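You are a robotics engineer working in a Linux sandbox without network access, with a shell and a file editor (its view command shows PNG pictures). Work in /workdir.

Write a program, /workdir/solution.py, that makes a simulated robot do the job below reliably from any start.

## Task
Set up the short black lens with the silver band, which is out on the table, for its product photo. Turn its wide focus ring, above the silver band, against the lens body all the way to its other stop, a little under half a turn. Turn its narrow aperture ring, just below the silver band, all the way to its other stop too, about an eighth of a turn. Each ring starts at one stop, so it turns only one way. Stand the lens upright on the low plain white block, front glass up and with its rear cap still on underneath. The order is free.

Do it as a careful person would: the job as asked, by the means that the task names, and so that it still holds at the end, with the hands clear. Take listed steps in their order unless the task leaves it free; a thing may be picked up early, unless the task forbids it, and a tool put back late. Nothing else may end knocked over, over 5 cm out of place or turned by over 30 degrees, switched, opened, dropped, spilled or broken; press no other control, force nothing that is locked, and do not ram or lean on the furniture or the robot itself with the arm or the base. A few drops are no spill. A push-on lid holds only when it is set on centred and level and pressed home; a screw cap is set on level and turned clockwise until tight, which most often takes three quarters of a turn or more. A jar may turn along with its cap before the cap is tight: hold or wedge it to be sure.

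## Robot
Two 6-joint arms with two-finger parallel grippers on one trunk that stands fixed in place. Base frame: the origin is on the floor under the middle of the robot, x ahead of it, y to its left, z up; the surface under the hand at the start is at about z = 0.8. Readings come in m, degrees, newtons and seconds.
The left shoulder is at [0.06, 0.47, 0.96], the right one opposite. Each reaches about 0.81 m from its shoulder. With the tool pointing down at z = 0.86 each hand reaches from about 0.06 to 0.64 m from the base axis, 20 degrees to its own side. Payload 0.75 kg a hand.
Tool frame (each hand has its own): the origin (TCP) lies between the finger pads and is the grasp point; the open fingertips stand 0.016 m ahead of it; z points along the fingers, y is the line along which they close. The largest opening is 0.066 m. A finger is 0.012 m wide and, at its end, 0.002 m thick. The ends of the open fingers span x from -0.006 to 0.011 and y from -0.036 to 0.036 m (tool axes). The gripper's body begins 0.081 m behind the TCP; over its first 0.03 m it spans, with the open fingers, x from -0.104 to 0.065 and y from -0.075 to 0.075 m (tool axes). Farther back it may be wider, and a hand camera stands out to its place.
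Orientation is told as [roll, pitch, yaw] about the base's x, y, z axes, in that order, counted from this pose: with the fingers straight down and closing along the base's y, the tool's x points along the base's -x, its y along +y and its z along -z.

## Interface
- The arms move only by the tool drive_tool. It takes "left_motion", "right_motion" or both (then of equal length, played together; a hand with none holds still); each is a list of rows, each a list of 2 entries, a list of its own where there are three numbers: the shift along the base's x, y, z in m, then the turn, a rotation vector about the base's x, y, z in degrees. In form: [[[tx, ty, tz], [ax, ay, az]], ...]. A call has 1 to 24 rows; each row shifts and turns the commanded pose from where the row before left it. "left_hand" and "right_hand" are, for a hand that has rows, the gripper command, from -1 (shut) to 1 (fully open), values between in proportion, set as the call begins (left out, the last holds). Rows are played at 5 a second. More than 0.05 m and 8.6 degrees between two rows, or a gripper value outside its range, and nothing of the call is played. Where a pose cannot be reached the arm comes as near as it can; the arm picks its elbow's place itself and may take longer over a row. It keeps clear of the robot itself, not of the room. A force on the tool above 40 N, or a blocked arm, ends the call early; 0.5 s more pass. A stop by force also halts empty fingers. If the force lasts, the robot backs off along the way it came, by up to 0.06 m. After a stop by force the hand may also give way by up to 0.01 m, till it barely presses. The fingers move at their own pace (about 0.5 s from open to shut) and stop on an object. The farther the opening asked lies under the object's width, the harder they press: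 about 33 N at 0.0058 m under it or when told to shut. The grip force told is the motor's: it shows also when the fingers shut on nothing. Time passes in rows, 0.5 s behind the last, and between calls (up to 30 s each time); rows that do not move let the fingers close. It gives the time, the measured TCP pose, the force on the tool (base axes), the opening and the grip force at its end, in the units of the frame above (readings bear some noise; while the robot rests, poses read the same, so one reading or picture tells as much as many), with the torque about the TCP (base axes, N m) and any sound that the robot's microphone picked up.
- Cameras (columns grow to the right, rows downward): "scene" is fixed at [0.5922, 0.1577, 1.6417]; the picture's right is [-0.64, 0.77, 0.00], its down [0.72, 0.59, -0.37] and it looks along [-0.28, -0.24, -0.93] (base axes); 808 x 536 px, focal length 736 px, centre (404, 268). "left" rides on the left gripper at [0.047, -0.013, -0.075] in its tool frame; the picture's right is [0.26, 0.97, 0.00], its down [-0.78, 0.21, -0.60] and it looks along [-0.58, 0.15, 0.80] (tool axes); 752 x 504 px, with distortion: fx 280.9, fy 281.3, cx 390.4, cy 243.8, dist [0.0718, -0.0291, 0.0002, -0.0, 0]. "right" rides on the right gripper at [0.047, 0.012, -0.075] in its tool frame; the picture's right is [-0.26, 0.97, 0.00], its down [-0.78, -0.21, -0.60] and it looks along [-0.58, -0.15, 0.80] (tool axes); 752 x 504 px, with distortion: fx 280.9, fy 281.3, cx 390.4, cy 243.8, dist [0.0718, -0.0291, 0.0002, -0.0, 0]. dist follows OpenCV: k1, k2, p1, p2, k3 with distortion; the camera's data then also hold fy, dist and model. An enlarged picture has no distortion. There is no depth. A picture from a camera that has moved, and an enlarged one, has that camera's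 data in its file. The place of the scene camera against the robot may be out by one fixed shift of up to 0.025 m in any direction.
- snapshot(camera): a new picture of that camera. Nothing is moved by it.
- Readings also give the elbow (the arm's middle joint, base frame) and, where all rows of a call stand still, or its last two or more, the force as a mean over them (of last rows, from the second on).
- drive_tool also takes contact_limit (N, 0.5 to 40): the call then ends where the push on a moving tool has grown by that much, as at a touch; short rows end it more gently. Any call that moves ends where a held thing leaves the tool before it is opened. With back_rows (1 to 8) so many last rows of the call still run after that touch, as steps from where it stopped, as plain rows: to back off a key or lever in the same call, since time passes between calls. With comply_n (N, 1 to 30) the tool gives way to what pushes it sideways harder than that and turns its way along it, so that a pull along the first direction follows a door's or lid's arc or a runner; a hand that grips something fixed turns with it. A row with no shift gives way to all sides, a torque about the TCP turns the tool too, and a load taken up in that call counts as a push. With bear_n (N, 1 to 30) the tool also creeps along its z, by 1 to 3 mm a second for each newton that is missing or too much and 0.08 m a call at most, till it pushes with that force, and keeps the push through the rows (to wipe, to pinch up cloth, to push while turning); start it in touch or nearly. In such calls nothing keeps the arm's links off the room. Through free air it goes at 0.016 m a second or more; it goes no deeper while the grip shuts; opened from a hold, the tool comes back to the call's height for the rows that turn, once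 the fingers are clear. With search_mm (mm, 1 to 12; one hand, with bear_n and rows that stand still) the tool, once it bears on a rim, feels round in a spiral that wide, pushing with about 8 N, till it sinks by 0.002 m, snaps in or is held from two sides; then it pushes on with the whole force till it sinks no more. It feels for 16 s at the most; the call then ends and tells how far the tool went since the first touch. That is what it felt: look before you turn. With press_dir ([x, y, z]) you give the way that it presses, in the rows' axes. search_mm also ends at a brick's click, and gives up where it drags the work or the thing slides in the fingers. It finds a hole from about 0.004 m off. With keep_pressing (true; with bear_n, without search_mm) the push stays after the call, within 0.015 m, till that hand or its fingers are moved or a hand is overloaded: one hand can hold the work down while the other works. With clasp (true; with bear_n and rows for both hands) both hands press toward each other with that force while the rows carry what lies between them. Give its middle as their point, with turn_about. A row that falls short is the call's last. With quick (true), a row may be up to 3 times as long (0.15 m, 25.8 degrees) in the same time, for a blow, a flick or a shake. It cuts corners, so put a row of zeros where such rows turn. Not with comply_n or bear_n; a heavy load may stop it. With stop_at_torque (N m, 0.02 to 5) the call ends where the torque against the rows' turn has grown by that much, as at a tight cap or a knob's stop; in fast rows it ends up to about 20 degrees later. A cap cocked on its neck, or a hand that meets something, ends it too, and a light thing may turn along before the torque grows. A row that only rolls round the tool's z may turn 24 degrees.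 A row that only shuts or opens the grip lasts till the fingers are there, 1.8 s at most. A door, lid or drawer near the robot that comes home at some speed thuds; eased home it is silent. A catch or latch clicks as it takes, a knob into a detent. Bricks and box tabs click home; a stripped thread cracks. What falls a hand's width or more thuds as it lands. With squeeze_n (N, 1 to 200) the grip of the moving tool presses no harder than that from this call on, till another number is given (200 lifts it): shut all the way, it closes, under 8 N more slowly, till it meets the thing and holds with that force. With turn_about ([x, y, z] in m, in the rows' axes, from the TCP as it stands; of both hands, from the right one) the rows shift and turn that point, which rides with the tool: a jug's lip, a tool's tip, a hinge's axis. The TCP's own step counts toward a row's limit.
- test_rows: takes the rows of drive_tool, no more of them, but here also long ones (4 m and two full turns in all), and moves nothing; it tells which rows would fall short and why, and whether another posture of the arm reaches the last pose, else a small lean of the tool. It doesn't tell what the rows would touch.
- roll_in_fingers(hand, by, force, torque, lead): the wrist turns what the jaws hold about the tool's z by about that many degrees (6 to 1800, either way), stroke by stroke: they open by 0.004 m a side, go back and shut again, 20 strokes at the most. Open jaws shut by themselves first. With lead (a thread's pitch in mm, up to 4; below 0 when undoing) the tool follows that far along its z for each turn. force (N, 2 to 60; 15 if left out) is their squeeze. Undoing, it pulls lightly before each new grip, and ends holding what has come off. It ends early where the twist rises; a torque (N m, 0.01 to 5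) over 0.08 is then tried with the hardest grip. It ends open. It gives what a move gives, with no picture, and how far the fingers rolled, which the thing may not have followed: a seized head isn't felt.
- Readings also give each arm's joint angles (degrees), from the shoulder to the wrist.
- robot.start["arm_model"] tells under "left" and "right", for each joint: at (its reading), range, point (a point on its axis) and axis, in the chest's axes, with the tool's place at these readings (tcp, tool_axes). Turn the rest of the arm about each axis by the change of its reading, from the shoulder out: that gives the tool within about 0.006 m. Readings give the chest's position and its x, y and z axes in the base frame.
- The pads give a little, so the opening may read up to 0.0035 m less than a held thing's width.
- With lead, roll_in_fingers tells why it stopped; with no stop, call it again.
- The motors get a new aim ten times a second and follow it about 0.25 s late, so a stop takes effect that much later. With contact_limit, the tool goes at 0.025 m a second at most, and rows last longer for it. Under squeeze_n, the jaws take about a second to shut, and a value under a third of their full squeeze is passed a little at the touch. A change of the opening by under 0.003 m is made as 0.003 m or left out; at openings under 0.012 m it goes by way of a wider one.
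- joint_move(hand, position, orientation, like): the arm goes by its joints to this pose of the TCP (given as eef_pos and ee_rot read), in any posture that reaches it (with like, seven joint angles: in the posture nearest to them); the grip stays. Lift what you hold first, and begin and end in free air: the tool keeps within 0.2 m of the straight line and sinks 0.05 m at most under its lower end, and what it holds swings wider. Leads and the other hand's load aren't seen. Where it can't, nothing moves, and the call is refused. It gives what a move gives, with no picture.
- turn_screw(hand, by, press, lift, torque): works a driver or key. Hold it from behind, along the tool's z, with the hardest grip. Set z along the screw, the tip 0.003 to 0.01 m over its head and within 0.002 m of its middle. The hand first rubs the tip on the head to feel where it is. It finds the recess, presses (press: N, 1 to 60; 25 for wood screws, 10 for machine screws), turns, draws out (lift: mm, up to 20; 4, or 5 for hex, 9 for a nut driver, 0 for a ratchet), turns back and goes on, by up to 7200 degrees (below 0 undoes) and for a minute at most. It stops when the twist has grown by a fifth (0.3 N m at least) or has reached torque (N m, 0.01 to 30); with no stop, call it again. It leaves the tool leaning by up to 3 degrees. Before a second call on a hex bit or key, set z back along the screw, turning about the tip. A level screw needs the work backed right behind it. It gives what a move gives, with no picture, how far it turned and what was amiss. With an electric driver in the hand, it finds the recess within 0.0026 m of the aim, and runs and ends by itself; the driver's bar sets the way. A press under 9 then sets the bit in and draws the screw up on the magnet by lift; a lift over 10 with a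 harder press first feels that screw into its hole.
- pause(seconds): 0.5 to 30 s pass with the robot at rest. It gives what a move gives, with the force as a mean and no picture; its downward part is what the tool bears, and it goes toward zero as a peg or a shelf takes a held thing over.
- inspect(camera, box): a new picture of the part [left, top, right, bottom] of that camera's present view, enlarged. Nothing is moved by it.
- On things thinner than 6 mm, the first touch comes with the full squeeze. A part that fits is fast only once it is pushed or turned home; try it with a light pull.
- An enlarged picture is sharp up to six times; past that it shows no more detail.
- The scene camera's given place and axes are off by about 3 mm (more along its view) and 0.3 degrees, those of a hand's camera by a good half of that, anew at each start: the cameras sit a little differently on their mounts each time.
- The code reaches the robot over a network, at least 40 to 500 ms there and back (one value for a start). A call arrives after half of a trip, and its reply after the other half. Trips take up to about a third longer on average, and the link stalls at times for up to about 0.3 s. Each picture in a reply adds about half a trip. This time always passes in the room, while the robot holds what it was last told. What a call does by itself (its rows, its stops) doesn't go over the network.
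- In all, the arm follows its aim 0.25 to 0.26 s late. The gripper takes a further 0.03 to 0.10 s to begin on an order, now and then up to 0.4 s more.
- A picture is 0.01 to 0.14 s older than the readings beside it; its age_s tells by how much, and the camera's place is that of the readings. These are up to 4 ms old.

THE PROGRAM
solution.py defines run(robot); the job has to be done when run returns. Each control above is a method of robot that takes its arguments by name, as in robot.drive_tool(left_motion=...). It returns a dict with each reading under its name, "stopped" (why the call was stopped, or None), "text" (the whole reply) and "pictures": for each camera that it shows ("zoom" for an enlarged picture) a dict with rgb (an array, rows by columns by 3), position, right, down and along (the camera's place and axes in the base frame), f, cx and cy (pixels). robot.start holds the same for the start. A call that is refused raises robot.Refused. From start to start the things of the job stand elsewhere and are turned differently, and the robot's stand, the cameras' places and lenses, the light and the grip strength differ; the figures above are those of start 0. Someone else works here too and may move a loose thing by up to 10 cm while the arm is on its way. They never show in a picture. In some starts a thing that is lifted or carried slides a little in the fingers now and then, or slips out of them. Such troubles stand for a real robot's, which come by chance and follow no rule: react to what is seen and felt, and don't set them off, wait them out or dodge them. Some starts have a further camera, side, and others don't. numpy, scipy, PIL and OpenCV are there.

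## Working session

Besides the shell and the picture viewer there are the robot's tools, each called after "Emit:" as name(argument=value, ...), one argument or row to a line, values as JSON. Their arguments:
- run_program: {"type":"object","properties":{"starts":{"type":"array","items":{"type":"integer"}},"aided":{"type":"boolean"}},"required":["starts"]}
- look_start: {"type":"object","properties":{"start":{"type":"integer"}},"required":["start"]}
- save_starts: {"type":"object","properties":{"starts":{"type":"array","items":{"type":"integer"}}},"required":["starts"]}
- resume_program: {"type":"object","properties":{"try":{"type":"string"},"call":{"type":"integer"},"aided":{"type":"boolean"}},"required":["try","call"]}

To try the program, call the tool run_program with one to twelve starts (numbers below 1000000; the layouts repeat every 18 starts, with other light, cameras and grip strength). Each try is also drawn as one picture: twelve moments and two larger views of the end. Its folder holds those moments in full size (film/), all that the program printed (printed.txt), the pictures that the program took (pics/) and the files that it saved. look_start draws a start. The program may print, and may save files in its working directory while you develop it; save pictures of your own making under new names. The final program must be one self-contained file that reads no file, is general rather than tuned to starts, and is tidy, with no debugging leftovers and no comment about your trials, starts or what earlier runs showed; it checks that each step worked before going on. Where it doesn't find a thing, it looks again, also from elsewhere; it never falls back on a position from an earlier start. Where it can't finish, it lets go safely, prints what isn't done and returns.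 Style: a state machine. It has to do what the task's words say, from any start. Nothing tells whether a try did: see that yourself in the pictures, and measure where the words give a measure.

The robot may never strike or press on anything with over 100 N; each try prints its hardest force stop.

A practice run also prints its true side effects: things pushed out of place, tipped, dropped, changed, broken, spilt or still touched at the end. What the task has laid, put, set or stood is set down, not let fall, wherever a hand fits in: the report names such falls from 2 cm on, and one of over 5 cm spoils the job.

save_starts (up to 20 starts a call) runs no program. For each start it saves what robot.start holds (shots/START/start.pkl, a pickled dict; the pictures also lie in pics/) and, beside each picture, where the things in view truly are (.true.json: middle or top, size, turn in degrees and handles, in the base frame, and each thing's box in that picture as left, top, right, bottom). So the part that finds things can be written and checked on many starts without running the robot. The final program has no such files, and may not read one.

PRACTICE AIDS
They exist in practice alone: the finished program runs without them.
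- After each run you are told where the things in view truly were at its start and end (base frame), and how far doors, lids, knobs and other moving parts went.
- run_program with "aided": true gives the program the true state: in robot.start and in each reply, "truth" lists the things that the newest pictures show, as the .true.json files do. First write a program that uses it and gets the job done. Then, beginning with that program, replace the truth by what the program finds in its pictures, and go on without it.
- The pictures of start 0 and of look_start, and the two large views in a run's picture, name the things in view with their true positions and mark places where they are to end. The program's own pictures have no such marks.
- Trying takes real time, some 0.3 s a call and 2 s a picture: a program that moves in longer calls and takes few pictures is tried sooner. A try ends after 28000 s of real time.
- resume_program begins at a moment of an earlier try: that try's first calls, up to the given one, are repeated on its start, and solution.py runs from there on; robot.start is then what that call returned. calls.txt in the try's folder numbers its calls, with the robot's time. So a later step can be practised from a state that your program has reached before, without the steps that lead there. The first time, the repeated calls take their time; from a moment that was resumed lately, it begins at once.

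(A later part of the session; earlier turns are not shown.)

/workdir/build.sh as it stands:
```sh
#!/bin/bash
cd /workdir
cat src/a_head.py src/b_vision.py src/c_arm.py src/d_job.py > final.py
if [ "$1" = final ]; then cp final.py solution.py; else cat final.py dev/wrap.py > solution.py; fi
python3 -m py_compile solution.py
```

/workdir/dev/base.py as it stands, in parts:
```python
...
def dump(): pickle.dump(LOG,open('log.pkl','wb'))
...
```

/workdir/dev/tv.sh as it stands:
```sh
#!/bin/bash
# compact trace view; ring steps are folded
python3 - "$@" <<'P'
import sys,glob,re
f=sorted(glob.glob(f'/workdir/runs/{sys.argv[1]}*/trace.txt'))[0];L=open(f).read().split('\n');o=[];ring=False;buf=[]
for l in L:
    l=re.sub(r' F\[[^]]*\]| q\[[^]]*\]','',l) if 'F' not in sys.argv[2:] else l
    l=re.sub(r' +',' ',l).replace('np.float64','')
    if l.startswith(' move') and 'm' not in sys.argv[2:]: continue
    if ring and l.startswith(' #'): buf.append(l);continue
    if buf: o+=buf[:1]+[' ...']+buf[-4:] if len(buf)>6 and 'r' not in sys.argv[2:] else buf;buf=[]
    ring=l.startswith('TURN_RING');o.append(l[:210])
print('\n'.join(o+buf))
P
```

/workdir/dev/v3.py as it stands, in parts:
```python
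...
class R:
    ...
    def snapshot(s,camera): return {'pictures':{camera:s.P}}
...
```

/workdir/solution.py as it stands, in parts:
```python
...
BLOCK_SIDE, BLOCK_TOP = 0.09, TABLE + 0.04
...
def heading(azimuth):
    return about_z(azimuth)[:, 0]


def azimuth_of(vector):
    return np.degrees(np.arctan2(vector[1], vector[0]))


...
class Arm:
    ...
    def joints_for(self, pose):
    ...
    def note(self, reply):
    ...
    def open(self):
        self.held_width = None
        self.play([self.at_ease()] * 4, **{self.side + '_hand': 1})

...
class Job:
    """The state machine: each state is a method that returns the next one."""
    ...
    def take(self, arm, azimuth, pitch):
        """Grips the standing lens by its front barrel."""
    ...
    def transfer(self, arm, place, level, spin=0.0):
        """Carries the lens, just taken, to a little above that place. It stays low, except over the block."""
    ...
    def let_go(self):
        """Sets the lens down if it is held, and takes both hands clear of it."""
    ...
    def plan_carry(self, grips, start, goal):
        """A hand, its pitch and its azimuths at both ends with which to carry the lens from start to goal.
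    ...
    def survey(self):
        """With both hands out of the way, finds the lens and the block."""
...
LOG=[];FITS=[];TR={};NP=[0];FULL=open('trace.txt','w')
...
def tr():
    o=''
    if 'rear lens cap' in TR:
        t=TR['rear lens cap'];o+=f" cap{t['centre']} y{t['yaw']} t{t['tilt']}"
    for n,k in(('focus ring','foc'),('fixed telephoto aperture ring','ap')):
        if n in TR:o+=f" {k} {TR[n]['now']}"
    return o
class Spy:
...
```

Emit:
run_program(
  starts=[9,11,5,12,20,21,22,23,24,25,26,28],
  aided=true,
)

```text
start 9: the program ran to its end; ended at 336 s after 201 calls; force stops 0; side effects: none; picture: runs/016_start9/film.png
truly, at the start (base frame, m): focus ring middle [0.49, 0.09, 0.857], turned to 0.0 degrees (shut 0.0, open 150.0); fixed telephoto aperture ring middle [0.49, 0.09, 0.818], turned to 0.0 degrees (shut 0.0, open 45.0); rear lens cap middle [0.49, 0.09, 0.806], turned -90.0 degrees; low display block middle [0.512, -0.049, 0.82], turned 77.0 degrees; fixed telephoto lens middle [0.49, 0.09, 0.848], turned -90.0 degrees; zip pull middle [0.662, 0.32, 0.86], turned -169.0 degrees; zip pull middle [0.791, 0.294, 1.031], turned -84.0 degrees; zip pull middle [0.74, 0.26, 0.849], turned -91.0 degrees
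truly, at the end (base frame, m): focus ring middle [0.517, -0.05, 0.897], turned to 150.0 degrees (shut 0.0, open 150.0); fixed telephoto aperture ring middle [0.517, -0.05, 0.858], turned to 45.0 degrees (shut 0.0, open 45.0); rear lens cap middle [0.517, -0.05, 0.846], turned 131.0 degrees; low display block middle [0.512, -0.049, 0.82], turned 77.0 degrees; fixed telephoto lens middle [0.517, -0.05, 0.888], turned 131.0 degrees; fifty-five millimetre lens cap middle [0.65, -0.42, 0.802], turned -90.0 degrees; zip pull middle [0.662, 0.32, 0.86], turned -169.0 degrees
truly, parts that move: focus ring turns from 0 (shut) to 150 (open) degrees: 0 at the start, 0 to 150 on the way, 150 at the end; fixed telephoto aperture ring turns from 0 (shut) to 45 (open) degrees: 0 at the start, 0 to 45 on the way, 45 at the end; battery door turns from 0 (shut) to 110 (open) degrees: 0 at the start, 0 to 0 on the way, 0 at the end
fetch: the lens has left the left hand
Done.

start 11: the program ran to its end; ended at 328 s after 187 calls; force stops 0; side effects: none; picture: runs/016_start11/film.png
truly, at the start (base frame, m): focus ring middle [0.49, 0.09, 0.857], turned to 0.0 degrees (shut 0.0, open 150.0); fixed telephoto aperture ring middle [0.49, 0.09, 0.818], turned to 0.0 degrees (shut 0.0, open 45.0); rear lens cap middle [0.49, 0.09, 0.806], turned -90.0 degrees; low display block middle [0.532, -0.063, 0.82], turned 38.0 degrees; fixed telephoto lens middle [0.49, 0.09, 0.848], turned -90.0 degrees
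truly, at the end (base frame, m): focus ring middle [0.531, -0.067, 0.897], turned to 150.0 degrees (shut 0.0, open 150.0); fixed telephoto aperture ring middle [0.531, -0.067, 0.858], turned to 45.0 degrees (shut 0.0, open 45.0); low display block middle [0.532, -0.063, 0.82], turned 38.0 degrees; fixed telephoto lens middle [0.531, -0.067, 0.888], turned 124.0 degrees; fifty-five millimetre lens cap middle [0.65, -0.42, 0.802], turned -90.0 degrees; zip pull middle [0.662, 0.32, 0.86], turned -169.0 degrees
truly, parts that move: focus ring turns from 0 (shut) to 150 (open) degrees: 0 at the start, 0 to 150 on the way, 150 at the end; fixed telephoto aperture ring turns from 0 (shut) to 45 (open) degrees: 0 at the start, 0 to 45 on the way, 45 at the end
Done.

start 5: the program ran to its end; ended at 322 s after 202 calls; force stops 0; side effects: none; picture: runs/016_start5/film.png
truly, at the start (base frame, m): focus ring middle [0.49, 0.04, 0.857], turned to 0.0 degrees (shut 0.0, open 150.0); fixed telephoto aperture ring middle [0.49, 0.04, 0.818], turned to 0.0 degrees (shut 0.0, open 45.0); rear lens cap middle [0.49, 0.04, 0.806], turned -90.0 degrees; low display block middle [0.531, -0.127, 0.82], turned -100.0 degrees; fixed telephoto lens middle [0.49, 0.04, 0.848], turned -90.0 degrees
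truly, at the end (base frame, m): focus ring middle [0.533, -0.119, 0.897], turned to 150.0 degrees (shut 0.0, open 150.0); fixed telephoto aperture ring middle [0.533, -0.119, 0.858], turned to 45.0 degrees (shut 0.0, open 45.0); low display block middle [0.531, -0.127, 0.82], turned -100.0 degrees; fixed telephoto lens middle [0.533, -0.119, 0.888], turned 120.0 degrees; zip pull middle [0.662, 0.27, 0.86], turned -169.0 degrees
truly, parts that move: focus ring turns from 0 (shut) to 150 (open) degrees: 0 at the start, 0 to 150 on the way, 150 at the end; fixed telephoto aperture ring turns from 0 (shut) to 45 (open) degrees: 0 at the start, 0 to 45 on the way, 45 at the end; battery door turns from 0 (shut) to 110 (open) degrees: 0 at the start, 0 to 0 on the way, 0 at the end
Done.

start 12: the program ran to its end; ended at 393 s after 221 calls; force stops 0; side effects: none; picture: runs/016_start12/film.png
truly, at the start (base frame, m): focus ring middle [0.44, 0.09, 0.857], turned to 0.0 degrees (shut 0.0, open 150.0); fixed telephoto aperture ring middle [0.44, 0.09, 0.818], turned to 0.0 degrees (shut 0.0, open 45.0); rear lens cap middle [0.44, 0.09, 0.806], turned -90.0 degrees; low display block middle [0.485, -0.04, 0.82], turned 57.0 degrees; fixed telephoto lens middle [0.44, 0.09, 0.848], turned -90.0 degrees; zip pull middle [0.612, 0.32, 0.86], turned -169.0 degrees
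truly, at the end (base frame, m): focus ring middle [0.491, -0.041, 0.897], turned to 150.0 degrees (shut 0.0, open 150.0); fixed telephoto aperture ring middle [0.491, -0.041, 0.858], turned to 45.0 degrees (shut 0.0, open 45.0); low display block middle [0.485, -0.04, 0.82], turned 57.0 degrees; fixed telephoto lens middle [0.491, -0.041, 0.888], turned 131.0 degrees; zip pull middle [0.612, 0.32, 0.86], turned -169.0 degrees; fifty-five millimetre lens cap middle [0.6, -0.42, 0.802], turned -90.0 degrees
truly, parts that move: focus ring turns from 0 (shut) to 150 (open) degrees: 0 at the start, 0 to 150 on the way, 150 at the end; fixed telephoto aperture ring turns from 0 (shut) to 45 (open) degrees: 0 at the start, 0 to 45 on the way, 45 at the end
carry: the lens has left the right hand
Done.

start 20: the program ran to its end; ended at 380 s after 205 calls; force stops 0; side effects: none; picture: runs/016_start20/film.png
truly, at the start (base frame, m): focus ring middle [0.44, 0.09, 0.857], turned to 0.0 degrees (shut 0.0, open 150.0); fixed telephoto aperture ring middle [0.44, 0.09, 0.818], turned to 0.0 degrees (shut 0.0, open 45.0); rear lens cap middle [0.44, 0.09, 0.806], turned -90.0 degrees; low display block middle [0.452, -0.107, 0.82], turned 59.0 degrees; fixed telephoto lens middle [0.44, 0.09, 0.848], turned -90.0 degrees; zip pull middle [0.612, 0.32, 0.86], turned -169.0 degrees
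truly, at the end (base frame, m): focus ring middle [0.456, -0.106, 0.897], turned to 150.0 degrees (shut 0.0, open 150.0); fixed telephoto aperture ring middle [0.456, -0.106, 0.858], turned to 45.0 degrees (shut 0.0, open 45.0); low display block middle [0.452, -0.107, 0.82], turned 59.0 degrees; fixed telephoto lens middle [0.456, -0.106, 0.888], turned 136.0 degrees; fifty-five millimetre lens cap middle [0.6, -0.42, 0.802], turned -90.0 degrees; zip pull middle [0.612, 0.32, 0.86], turned -169.0 degrees; memory card middle [0.736, -0.273, 0.801], turned -100.0 degrees
truly, parts that move: focus ring turns from 0 (shut) to 150 (open) degrees: 0 at the start, 0 to 150 on the way, 150 at the end; fixed telephoto aperture ring turns from 0 (shut) to 45 (open) degrees: 0 at the start, 0 to 45 on the way, 45 at the end; card door turns from 0 (shut) to 120 (open) degrees: -0 at the start, -0 to -0 on the way, -0 at the end
Done.

start 21: the program ran to its end; ended at 292 s after 187 calls; force stops 0; side effects: none; picture: runs/016_start21/film.png
truly, at the start (base frame, m): focus ring middle [0.44, 0.09, 0.857], turned to 0.0 degrees (shut 0.0, open 150.0); fixed telephoto aperture ring middle [0.44, 0.09, 0.818], turned to 0.0 degrees (shut 0.0, open 45.0); rear lens cap middle [0.44, 0.09, 0.806], turned -90.0 degrees; low display block middle [0.47, -0.073, 0.82], turned -96.0 degrees; fixed telephoto lens middle [0.44, 0.09, 0.848], turned -90.0 degrees
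truly, at the end (base frame, m): focus ring middle [0.471, -0.074, 0.897], turned to 149.9 degrees (shut 0.0, open 150.0); fixed telephoto aperture ring middle [0.471, -0.074, 0.858], turned to 45.0 degrees (shut 0.0, open 45.0); low display block middle [0.47, -0.073, 0.82], turned -96.0 degrees; fixed telephoto lens middle [0.471, -0.074, 0.888], turned 132.0 degrees; fifty-five millimetre lens cap middle [0.6, -0.42, 0.802], turned -90.0 degrees; zip pull middle [0.612, 0.32, 0.86], turned -169.0 degrees; memory card middle [0.736, -0.273, 0.801], turned -100.0 degrees; camera battery middle [0.756, -0.176, 0.806], turned -82.0 degrees
truly, parts that move: focus ring turns from 0 (shut) to 150 (open) degrees: 0 at the start, 0 to 150 on the way, 149.9 at the end; fixed telephoto aperture ring turns from 0 (shut) to 45 (open) degrees: 0 at the start, 0 to 45 on the way, 45 at the end
Done.

start 22: the program ran to its end; ended at 314 s after 187 calls; force stops 0; side effects: none; picture: runs/016_start22/film.png
truly, at the start (base frame, m): focus ring middle [0.54, 0.14, 0.857], turned to 0.0 degrees (shut 0.0, open 150.0); fixed telephoto aperture ring middle [0.54, 0.14, 0.818], turned to 0.0 degrees (shut 0.0, open 45.0); rear lens cap middle [0.54, 0.14, 0.806], turned -90.0 degrees; low display block middle [0.552, 0.02, 0.82], turned 175.0 degrees; fixed telephoto lens middle [0.54, 0.14, 0.848], turned -90.0 degrees
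truly, at the end (base frame, m): focus ring middle [0.556, 0.018, 0.897], turned to 150.0 degrees (shut 0.0, open 150.0); fixed telephoto aperture ring middle [0.556, 0.018, 0.858], turned to 45.0 degrees (shut 0.0, open 45.0); rear lens cap middle [0.556, 0.018, 0.846], turned 126.0 degrees; low display block middle [0.552, 0.02, 0.82], turned 175.0 degrees; fixed telephoto lens middle [0.556, 0.018, 0.888], turned 126.0 degrees; fifty-five millimetre lens cap middle [0.7, -0.37, 0.802], turned -90.0 degrees
truly, parts that move: focus ring turns from 0 (shut) to 150 (open) degrees: 0 at the start, 0 to 150 on the way, 150 at the end; fixed telephoto aperture ring turns from 0 (shut) to 45 (open) degrees: 0 at the start, 0 to 45 on the way, 45 at the end
Done.

start 23: the program ran to its end; ended at 344 s after 192 calls; force stops 0; side effects: none; picture: runs/016_start23/film.png
truly, at the start (base frame, m): focus ring middle [0.49, 0.04, 0.857], turned to 0.0 degrees (shut 0.0, open 150.0); fixed telephoto aperture ring middle [0.49, 0.04, 0.818], turned to 0.0 degrees (shut 0.0, open 45.0); rear lens cap middle [0.49, 0.04, 0.806], turned -90.0 degrees; low display block middle [0.531, -0.127, 0.82], turned -100.0 degrees; fixed telephoto lens middle [0.49, 0.04, 0.848], turned -90.0 degrees; zip pull middle [0.662, 0.27, 0.86], turned -169.0 degrees
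truly, at the end (base frame, m): focus ring middle [0.533, -0.131, 0.897], turned to 150.0 degrees (shut 0.0, open 150.0); fixed telephoto aperture ring middle [0.533, -0.131, 0.858], turned to 45.0 degrees (shut 0.0, open 45.0); rear lens cap middle [0.533, -0.131, 0.846], turned 123.0 degrees; low display block middle [0.531, -0.127, 0.82], turned -100.0 degrees; fixed telephoto lens middle [0.533, -0.131, 0.888], turned 123.0 degrees; zip pull middle [0.662, 0.27, 0.86], turned -169.0 degrees
truly, parts that move: focus ring turns from 0 (shut) to 150 (open) degrees: 0 at the start, 0 to 150 on the way, 150 at the end; fixed telephoto aperture ring turns from 0 (shut) to 45 (open) degrees: 0 at the start, 0 to 45 on the way, 45 at the end
Done.

start 24: the program ran to its end; ended at 449 s after 233 calls; force stops 0; side effects: rear cap tipped; picture: runs/016_start24/film.png
truly, at the start (base frame, m): focus ring middle [0.49, 0.09, 0.857], turned to 0.0 degrees (shut 0.0, open 150.0); fixed telephoto aperture ring middle [0.49, 0.09, 0.818], turned to 0.0 degrees (shut 0.0, open 45.0); rear lens cap middle [0.49, 0.09, 0.806], turned -90.0 degrees; low display block middle [0.514, -0.07, 0.82], turned 38.0 degrees; fixed telephoto lens middle [0.49, 0.09, 0.848], turned -90.0 degrees; zip pull middle [0.662, 0.32, 0.86], turned -169.0 degrees
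truly, at the end (base frame, m): focus ring middle [0.427, -0.007, 0.833], turned to 150.0 degrees (shut 0.0, open 150.0); fixed telephoto aperture ring middle [0.451, -0.037, 0.833], turned to 45.0 degrees (shut 0.0, open 45.0); rear lens cap middle [0.459, -0.047, 0.833], turned 38.0 degrees; low display block middle [0.514, -0.071, 0.82], turned 38.0 degrees; fixed telephoto lens middle [0.433, -0.014, 0.833], turned 38.0 degrees; fifty-five millimetre lens cap middle [0.65, -0.42, 0.802], turned -90.0 degrees; zip pull middle [0.662, 0.32, 0.86], turned -169.0 degrees
truly, parts that move: focus ring turns from 0 (shut) to 150 (open) degrees: 0 at the start, 0 to 150 on the way, 150 at the end; fixed telephoto aperture ring turns from 0 (shut) to 45 (open) degrees: 0 at the start, 0 to 45 on the way, 45 at the end
carry: the lens has left the right hand
carry: the right camera does not show the lens where it was
carry: the right camera does not show the lens where it was
carry: the right camera does not show the lens where it was
carry: the right camera does not show the lens where it was
Not done: the lens is not standing on the block

start 25: the program ran to its end; ended at 563 s after 272 calls; force stops 0; side effects: none; picture: runs/016_start25/film.png
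truly, at the start (base frame, m): focus ring middle [0.54, 0.04, 0.857], turned to 0.0 degrees (shut 0.0, open 150.0); fixed telephoto aperture ring middle [0.54, 0.04, 0.818], turned to 0.0 degrees (shut 0.0, open 45.0); rear lens cap middle [0.54, 0.04, 0.806], turned -90.0 degrees; low display block middle [0.573, -0.118, 0.82], turned 5.0 degrees; fixed telephoto lens middle [0.54, 0.04, 0.848], turned -90.0 degrees; zip pull middle [0.712, 0.27, 0.86], turned -169.0 degrees
truly, at the end (base frame, m): focus ring middle [0.576, -0.116, 0.897], turned to 150.0 degrees (shut 0.0, open 150.0); fixed telephoto aperture ring middle [0.576, -0.116, 0.858], turned to 45.0 degrees (shut 0.0, open 45.0); rear lens cap middle [0.576, -0.116, 0.846], turned 125.0 degrees; low display block middle [0.573, -0.118, 0.82], turned 5.0 degrees; fixed telephoto lens middle [0.576, -0.116, 0.888], turned 125.0 degrees
truly, parts that move: focus ring turns from 0 (shut) to 150 (open) degrees: 0 at the start, 0 to 150 on the way, 150 at the end; fixed telephoto aperture ring turns from 0 (shut) to 45 (open) degrees: 0 at the start, 0 to 45 on the way, 45 at the end; battery door turns from 0 (shut) to 110 (open) degrees: 0 at the start, 0 to 0 on the way, 0 at the end
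fetch: the lens has left the left hand
pinch: the lens has left the left hand
Done.

start 26: the program ran to its end; ended at 313 s after 191 calls; force stops 0; side effects: none; picture: runs/016_start26/film.png
truly, at the start (base frame, m): focus ring middle [0.44, 0.09, 0.857], turned to 0.0 degrees (shut 0.0, open 150.0); fixed telephoto aperture ring middle [0.44, 0.09, 0.818], turned to 0.0 degrees (shut 0.0, open 45.0); rear lens cap middle [0.44, 0.09, 0.806], turned -90.0 degrees; low display block middle [0.465, -0.085, 0.82], turned -72.0 degrees; fixed telephoto lens middle [0.44, 0.09, 0.848], turned -90.0 degrees
truly, at the end (base frame, m): focus ring middle [0.467, -0.083, 0.897], turned to 150.0 degrees (shut 0.0, open 150.0); fixed telephoto aperture ring middle [0.467, -0.083, 0.858], turned to 45.0 degrees (shut 0.0, open 45.0); rear lens cap middle [0.467, -0.083, 0.846], turned 134.0 degrees; low display block middle [0.465, -0.085, 0.82], turned -72.0 degrees; fixed telephoto lens middle [0.467, -0.083, 0.888], turned 134.0 degrees; fifty-five millimetre lens cap middle [0.6, -0.42, 0.802], turned -90.0 degrees; zip pull middle [0.612, 0.32, 0.86], turned -169.0 degrees; memory card middle [0.736, -0.273, 0.801], turned -100.0 degrees; camera battery middle [0.756, -0.176, 0.806], turned -82.0 degrees
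truly, parts that move: focus ring turns from 0 (shut) to 150 (open) degrees: 0 at the start, 0 to 150 on the way, 150 at the end; fixed telephoto aperture ring turns from 0 (shut) to 45 (open) degrees: 0 at the start, 0 to 45 on the way, 45 at the end
Done.

start 28: the program ran to its end; ended at 384 s after 235 calls; force stops 0; side effects: none; picture: runs/016_start28/film.png
truly, at the start (base frame, m): focus ring middle [0.44, 0.14, 0.857], turned to 0.0 degrees (shut 0.0, open 150.0); fixed telephoto aperture ring middle [0.44, 0.14, 0.818], turned to 0.0 degrees (shut 0.0, open 45.0); rear lens cap middle [0.44, 0.14, 0.806], turned -90.0 degrees; low display block middle [0.471, 0.009, 0.82], turned -137.0 degrees; fixed telephoto lens middle [0.44, 0.14, 0.848], turned -90.0 degrees; zip pull middle [0.612, 0.37, 0.86], turned -169.0 degrees; zip pull middle [0.69, 0.31, 0.849], turned -91.0 degrees; zip pull middle [0.741, 0.344, 1.031], turned -84.0 degrees; battery door middle [0.668, 0.514, 0.915], turned to 0.0 degrees (shut 0.0, open 110.0); card door middle [0.644, 0.547, 0.936], turned to -0.0 degrees (shut 0.0, open 120.0); flash gun middle [0.709, 0.457, 0.842], turned 153.0 degrees; fifty-five millimetre lens cap middle [0.6, -0.37, 0.802], turned -90.0 degrees
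truly, at the end (base frame, m): focus ring middle [0.475, 0.01, 0.897], turned to 150.0 degrees (shut 0.0, open 150.0); fixed telephoto aperture ring middle [0.475, 0.01, 0.858], turned to 45.0 degrees (shut 0.0, open 45.0); rear lens cap middle [0.475, 0.01, 0.846], turned 135.0 degrees; low display block middle [0.471, 0.009, 0.82], turned -137.0 degrees; fixed telephoto lens middle [0.475, 0.01, 0.888], turned 135.0 degrees; fifty-five millimetre lens cap middle [0.6, -0.37, 0.802], turned -90.0 degrees; zip pull middle [0.612, 0.37, 0.86], turned -169.0 degrees; memory card middle [0.736, -0.223, 0.801], turned -100.0 degrees
truly, parts that move: focus ring turns from 0 (shut) to 150 (open) degrees: 0 at the start, 0 to 150 on the way, 150 at the end; fixed telephoto aperture ring turns from 0 (shut) to 45 (open) degrees: 0 at the start, 0 to 45 on the way, 45 at the end; battery door turns from 0 (shut) to 110 (open) degrees: 0 at the start, 0 to 0 on the way, 0 at the end; card door turns from 0 (shut) to 120 (open) degrees: -0 at the start, -0 to -0 on the way, -0 at the end
hold: the lens has left the left hand
carry: the lens has left the right hand
Done.
```

```bash
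cd /workdir; dev/tv.sh 016_start24 | awk '/^CARRY/{f=1} f' | head -90
```

```text
CARRY
TAKE right 43.189 20
 #161 276s drive r n18 p[346.4 40.3 893.5] Tz -0.01 0.24 w 66.0 66.0 cap[0.432, 0.101, 0.806] y151.0 t0 foc 150.0 ap 45.0
 track_lens v32 foot[433.4 105.9 795.7] tilt[-2.9 3.9] share 0.85 cap[0.432, 0.101, 0.806] y151.0 t0 foc 150.0 ap 45.0
 #163 280s drive r n14 p[393.1 78.5 889.6] Tz -0.02 0.06 w 66.0 66.0 cap[0.432, 0.101, 0.806] y151.0 t0 foc 150.0 ap 45.0
 track_lens v33 foot[433.9 103.1 797. ] tilt[-2.2 4.3] share 0.72 cap[0.432, 0.101, 0.806] y151.0 t0 foc 150.0 ap 45.0
 #165 284s drive r n9 p[395. 76.7 892.6] Tz -0.01 0.13 w 66.0 66.0 cap[0.432, 0.101, 0.806] y151.0 t0 foc 150.0 ap 45.0
 track_lens v34 foot[434. 102.9 796.8] tilt[-2.6 4.1] share 0.75 cap[0.432, 0.101, 0.806] y151.0 t0 foc 150.0 ap 45.0
 #167 289s drive r n16 p[422.7 102.2 883.9] Tz -0.03 -0.18 w 66.0 66.0 cap[0.432, 0.101, 0.806] y151.0 t0 foc 150.0 ap 45.0
 #168 291s drive r n9 p[424.1 102.3 887.4] Tz -0.02 0.15 w 66.0 66.0 cap[0.432, 0.101, 0.806] y151.0 t0 foc 150.0 ap 45.0
 track_lens v35 foot[434.4 101.5 798.6] tilt[-2.6 4. ] share 0.55 cap[0.432, 0.101, 0.806] y151.0 t0 foc 150.0 ap 45.0
 #170 295s drive r n6 p[423.7 102.3 887. ] Tz 0.03 0.10 w 66.0 59.6 -1 cap[0.432, 0.101, 0.806] y151.0 t0 foc 150.0 ap 45.0
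 #171 297s drive r n6 p[423.4 102.2 887.2] Tz -0.04 0.07 w 66.0 59.6 -1 cap[0.431, 0.101, 0.806] y151.0 t0 foc 150.0 ap 45.0
 search_block v36 top[503. -63.2 840. ] yaw 39 share 0.66 [0.514, -0.07, 0.82]
TRANSFER right [0.519, -0.07, 0.84] 0.84 -15.621
BRING right 0.013
 #173 301s drive r n10 p[424.5 101.7 896.2] Tz 0.00 0.29 w 66.0 59.6 cap[0.432, 0.101, 0.815] y151.0 t0 foc 150.0 ap 45.0
 track_lens v37 foot[434.4 102. 807.9] tilt[-1.8 3.8] share 0.43 cap[0.432, 0.101, 0.815] y151.0 t0 foc 150.0 ap 45.0
BRING right 0.013 [0.466, 0.038, 0.814] -5.8
 #175 306s drive r n15 p[454.1 38.4 897.2] Tz -0.01 0.02 w 66.0 59.6 cap[0.461, 0.037, 0.816] y145.0 t1 foc 150.0 ap 45.0
 track_lens v38 foot[463.2 37.3 808.5] tilt[-0.7 3.9] share 0.50 cap[0.461, 0.036, 0.816] y145.0 t1 foc 150.0 ap 45.0
BRING right 0.013
 #177 310s drive r n14 p[453.2 39.1 939.4] Tz 0.07 0.09 w 66.0 59.6 cap[0.46, 0.037, 0.858] y145.0 t1 foc 150.0 ap 45.0
 track_lens v39 foot[462.6 38.7 851.1] tilt[-0.4 3.7] share 0.49 cap[0.46, 0.037, 0.858] y145.0 t1 foc 150.0 ap 45.0
BRING right 0.013 [0.519, -0.07, 0.84] -9.821
 #179 314s drive r n19 p[497.6 -41.2 950.1] Tz 0.01 0.00 w 66.0 0.0 stopped in row 9 (right hand): the held thing left the tool; the commanded pose is now the measured one cap[0.452, -0.052, 0.833] y38.0 t90 fo
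LET_GO
 #180 316s drive r n4 p[497.9 -40.5 953.9] Tz -0.02 0.16 w 66.0 65.8 1 cap[0.444, -0.059, 0.833] y38.0 t90 foc 149.4 ap 45.0
 #181 319s drive r n13 p[ 499.5 -41.4 1006.1] Tz -0.03 0.16 w 66.0 65.8 cap[0.442, -0.06, 0.833] y38.0 t90 foc 149.4 ap 45.0
 #182 322s drive r n11 p[499.6 -40.7 997.9] Tz -0.01 -0.17 w 66.0 65.8 cap[0.442, -0.06, 0.833] y38.0 t90 foc 149.4 ap 45.0
 #183 323s drive l n4 p[ 288.1 217.3 1062.1] Tz -0.01 -0.20 w 66.0 65.8 1 cap[0.442, -0.06, 0.833] y38.0 t90 foc 149.4 ap 45.0
 #184 326s joint r n0 p[ 358.4 -200.4 1019.4] Tz 0.01 -0.10 w 66.0 65.8 cap[0.442, -0.06, 0.833] y38.0 t90 foc 149.4 ap 45.0
SURVEY
 search_block v40 top[503.9 -64.4 840. ] yaw 39 share 0.67 [0.514, -0.07, 0.82]
 search_lens v41 foot[395.6 -11.9 804.6] tilt[-4.3 0.4] share 0.62 cap[0.442, -0.06, 0.833] y38.0 t90 foc 149.4 ap 45.0
CARRY
TAKE right 39.028 20
 #186 334s drive r n15 p[315.4 -74.6 891.5] Tz -0.02 -0.03 w 66.0 65.8 cap[0.442, -0.06, 0.833] y38.0 t90 foc 149.4 ap 45.0
 track_lens v42 foot[423.9 -8.8 767.5] tilt[-11.4 -2.4] share 0.56 cap[0.442, -0.06, 0.833] y38.0 t90 foc 149.4 ap 45.0
 #188 338s drive r n10 p[329.1 -73.9 859.6] Tz 0.03 0.11 w 66.0 65.8 cap[0.442, -0.06, 0.833] y38.0 t90 foc 149.4 ap 45.0
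 track_lens v43 foot[422.5 -7. 766.9] tilt[-12.5 -3.6] share 0.54 cap[0.442, -0.06, 0.833] y38.0 t90 foc 149.4 ap 45.0
 #190 344s drive r n12 p[366.2 -44.2 854.9] Tz 0.00 0.14 w 66.0 65.8 cap[0.442, -0.06, 0.833] y38.0 t90 foc 149.4 ap 45.0
 track_lens v44 foot[422. -9.9 768.1] tilt[-15.6 -6. ] share 0.65 cap[0.442, -0.06, 0.833] y38.0 t90 foc 149.4 ap 45.0
LET_GO
 #192 347s drive r n4 p[366.2 -43.8 855.8] Tz -0.02 -0.04 w 66.0 65.8 1 cap[0.442, -0.06, 0.833] y38.0 t90 foc 149.4 ap 45.0
 #193 352s drive r n20 p[366.8 -43.8 948.7] Tz 0.05 -0.03 w 66.0 65.8 cap[0.442, -0.06, 0.833] y38.0 t90 foc 149.4 ap 45.0
 #194 353s drive l n4 p[ 288.8 216.3 1061.9] Tz -0.03 -0.04 w 66.0 65.8 1 cap[0.442, -0.06, 0.833] y38.0 t90 foc 149.4 ap 45.0
 #195 355s joint r n0 p[ 359. -200.1 1020.4] Tz 0.00 -0.06 w 66.0 65.8 cap[0.442, -0.06, 0.833] y38.0 t90 foc 149.4 ap 45.0
SURVEY
 search_block v45 top[503. -63.2 840. ] yaw 39 share 0.64 [0.514, -0.07, 0.82]
 search_lens v46 foot[395.5 -12. 805.7] tilt[-4.3 0.5] share 0.60 cap[0.442, -0.06, 0.833] y38.0 t90 foc 149.4 ap 45.0
CARRY
TAKE right 39.023 20
 #197 363s drive r n15 p[316.2 -73.2 892.5] Tz -0.04 0.01 w 66.0 65.8 cap[0.442, -0.06, 0.833] y38.0 t90 foc 149.4 ap 45.0
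 track_lens v47 foot[422.7 -10.3 768.2] tilt[-10.5 -1.5] share 0.56 cap[0.442, -0.06, 0.833] y38.0 t90 foc 149.4 ap 45.0
 #199 367s drive r n10 p[329.7 -74. 859.8] Tz -0.02 0.01 w 66.0 65.8 cap[0.442, -0.06, 0.833] y38.0 t90 foc 149.4 ap 45.0
 track_lens v48 foot[421.3 -7.4 766.7] tilt[-11.4 -3.1] share 0.55 cap[0.442, -0.06, 0.833] y38.0 t90 foc 149.4 ap 45.0
 #201 372s drive r n12 p[366.4 -42.4 857.1] Tz -0.04 0.03 w 66.0 65.8 cap[0.442, -0.06, 0.833] y38.0 t90 foc 149.4 ap 45.0
 track_lens v49 foot[421.1 -11. 768. ] tilt[-14.1 -5.2] share 0.63 cap[0.442, -0.06, 0.833] y38.0 t90 foc 149.4 ap 45.0
 #203 376s drive r n9 p[360.2 -50.6 855.4] Tz 0.01 0.04 w 66.0 65.8 cap[0.442, -0.06, 0.833] y38.0 t90 foc 149.4 ap 45.0
 track_lens v50 foot[420.1 -8.8 771.4] tilt[-14.1 -6.5] share 0.42 cap[0.442, -0.06, 0.833] y38.0 t90 foc 149.4 ap 45.0
LET_GO
 #205 379s drive r n4 p[360.2 -50.6 855.8] Tz 0.00 -0.01 w 66.0 65.8 1 cap[0.442, -0.06, 0.833] y38.0 t90 foc 149.4 ap 45.0
 #206 383s drive r n20 p[359.9 -51.2 947.7] Tz 0.00 0.00 w 66.0 65.8 cap[0.442, -0.06, 0.833] y38.0 t90 foc 149.4 ap 45.0
 #207 385s drive l n4 p[ 290.2 214.7 1061.9] Tz -0.01 -0.01 w 66.0 65.8 1 cap[0.442, -0.06, 0.833] y38.0 t90 foc 149.4 ap 45.0
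 #208 387s joint r n0 p[ 358.5 -199.6 1020.9] Tz -0.02 -0.05 w 66.0 65.8 cap[0.442, -0.06, 0.833] y38.0 t90 foc 149.4 ap 45.0
SURVEY
 search_block v51 top[503. -63.2 840. ] yaw 39 share 0.66 [0.514, -0.07, 0.82]
 search_lens v52 foot[396.5 -11.5 783.1] tilt[-1.8 0.1] share 0.63 cap[0.442, -0.06, 0.833] y38.0 t90 foc 149.4 ap 45.0
CARRY
TAKE right 39.047 20
 #210 394s drive r n15 p[316.1 -72.5 892.8] Tz -0.01 0.04 w 66.0 65.8 cap[0.442, -0.06, 0.833] y38.0 t90 foc 149.4 ap 45.0
 track_lens v53 foot[422.8 -10.4 768. ] tilt[-10.5 -1.7] share 0.59 cap[0.442, -0.06, 0.833] y38.0 t90 foc 149.4 ap 45.0
 #212 399s drive r n10 p[328.8 -74.5 859.2] Tz -0.02 0.04 w 66.0 65.8 cap[0.442, -0.06, 0.833] y38.0 t90 foc 149.4 ap 45.0
 track_lens v54 foot[421.7 -7.1 766.7] tilt[-11.7 -3.3] share 0.52 cap[0.442, -0.06, 0.833] y38.0 t90 foc 149.4 ap 45.0
 #214 406s drive r n13 p[366.5 -43.8 857.2] Tz -0.02 -0.02 w 66.0 65.8 cap[0.442, -0.06, 0.833] y38.0 t90 foc 149.4 ap 45.0
 track_lens v55 foot[418.6 -11.1 770.7] tilt[-12.6 -4.8] share 0.58 cap[0.442, -0.06, 0.833] y38.0 t90 foc 149.4 ap 45.0
 #216 409s drive r n9 p[361.1 -49.9 859.2] Tz 0.03 0.03 w 66.0 65.8 cap[0.442, -0.06, 0.833] y38.0 t90 foc 149.4 ap 45.0
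 track_lens v56 foot[420.4 -10.7 767. ] tilt[-13.5 -4.9] share 0.55 cap[0.442, -0.06, 0.833] y38.0 t90 foc 149.4 ap 45.0
 #218 414s drive r n17 p[392.8 -23.5 853.8] Tz -0.02 0.05 w 66.0 65.8 cap[0.459, -0.047, 0.833] y38.0 t90 foc 150.0 ap 45.0
 track_lens v57 foot[419.6 -17. 776.7] tilt[-13.2 -5. ] share 0.34 cap[0.459, -0.047, 0.833] y38.0 t90 foc 150.0 ap 45.0
LET_GO
 #220 416s drive r n4 p[392.8 -23.4 853.8] Tz -0.01 0.03 w 66.0 65.8 1 cap[0.459, -0.047, 0.833] y38.0 t90 foc 150.0 ap 45.0
 #221 421s drive r n21 p[392.4 -24.9 946.1] Tz -0.02 -0.02 w 66.0 65.8 cap[0.459, -0.047, 0.833] y38.0 t90 foc 150.0 ap 45.0
 #222 423s drive l n4 p[ 291.4 213.6 1061.7] Tz -0.02 -0.02 w 66.0 65.8 1 cap[0.459, -0.047, 0.833] y38.0 t90 foc 150.0 ap 45.0
 #223 425s joint r n0 p[ 358.4 -199.6 1020.2] Tz -0.04 -0.07 w 66.0 65.8 cap[0.459, -0.047, 0.833] y38.0 t90 foc 150.0 ap 45.0
SURVEY
 search_block v58 top[503.9 -64.4 840. ] yaw 39 share 0.64 [0.514, -0.071, 0.82]
 search_lens v59 foot[411.9 1. 798.2] tilt[-2.7 -0.7] share 0.65 cap[0.459, -0.047, 0.833] y38.0 t90 foc 150.0 ap 45.0
CARRY
```

View /workdir/runs/016_start24/film.png

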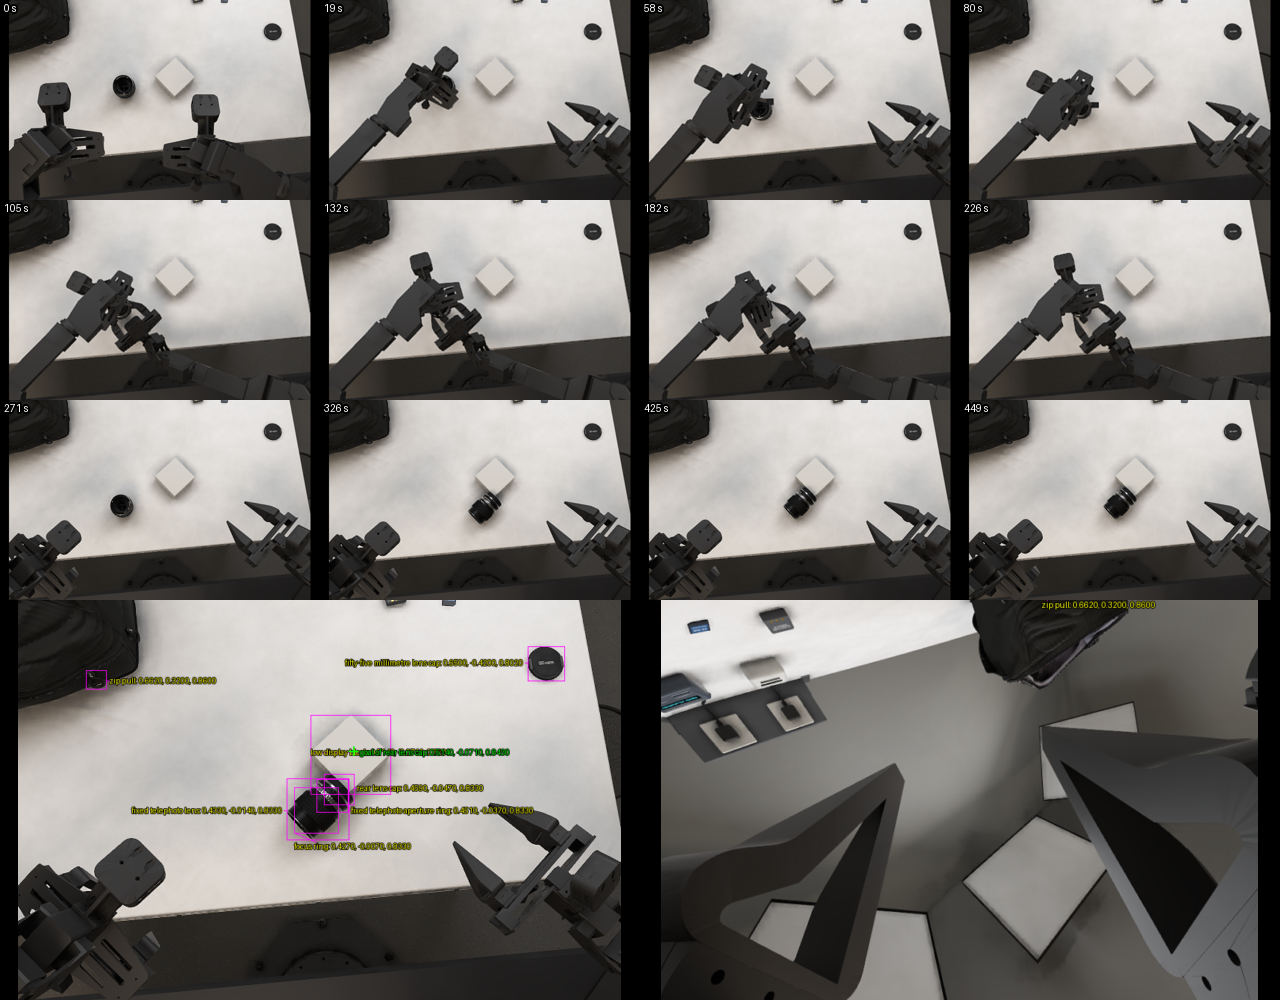

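```bash
cd /workdir; cat > dev/drop.py <<'E'


# ======== dev: lets the lens fall at the block's edge
def drop_test(j, robot, rng):
    j.survey()
    right = j.right
    _, pitch, first, last = j.plan_carry([(right, 20), (right, 28)], j.lens.foot, j.block.top)
    j.take(right, first, pitch)
    az = azimuth_of(j.lens.foot - j.block_middle) + rng.uniform(-25, 45)
    rel = heading(az - j.block.yaw); edge = 0.045 / abs(rel[:2]).max()
    spot = j.block_middle + heading(az) * (edge + rng.uniform(0.002, 0.022))
    j.transfer(right, spot + heading(az) * 0.02, BLOCK_TOP, (last - first) * 0.6)
    right.held_width = None
    q = right.joints_for(right.command)
    rows = [[(-heading(az) * 0.007).tolist(), [0, 0, 0]]] * 3
    right.note(robot.drive_tool(right_motion=rows[:2]))
    right.note(robot.drive_tool(right_motion=rows[:2], right_hand=1))
    right.command = right.pose
    j.let_go()
    robot.snapshot(camera='scene')
    print('dropped:', tr(), TR.get('fixed telephoto lens', {}).get('centre'), 'block', TR['low display block']['centre'])

def run(robot):
    spy = Spy(robot)
    rng = np.random.default_rng(int(abs(robot.start['pictures']['scene']['rgb'].astype(int).sum())) % 100000)
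    try:
        j = Job(spy)
        try: drop_test(j, spy, rng)
        except Trouble as t: print('drop test', t); j.let_go()
        AFTER(j, spy)
    finally: pickle.dump(LOG,open('log.pkl','wb'));pickle.dump(FITS,open('fits.pkl','wb'))
E
cat > dev/after0.py <<'E'
def AFTER(j, spy):
    spy.pause(seconds=3)
    r = spy.snapshot(camera='scene'); pickle.dump(r, open('fallen.pkl', 'wb'))
    print('then:', tr())
E
./build.sh; cat dev/drop.py dev/after0.py >> solution.py; python3 -m py_compile solution.py
```

```text
(no output)
```

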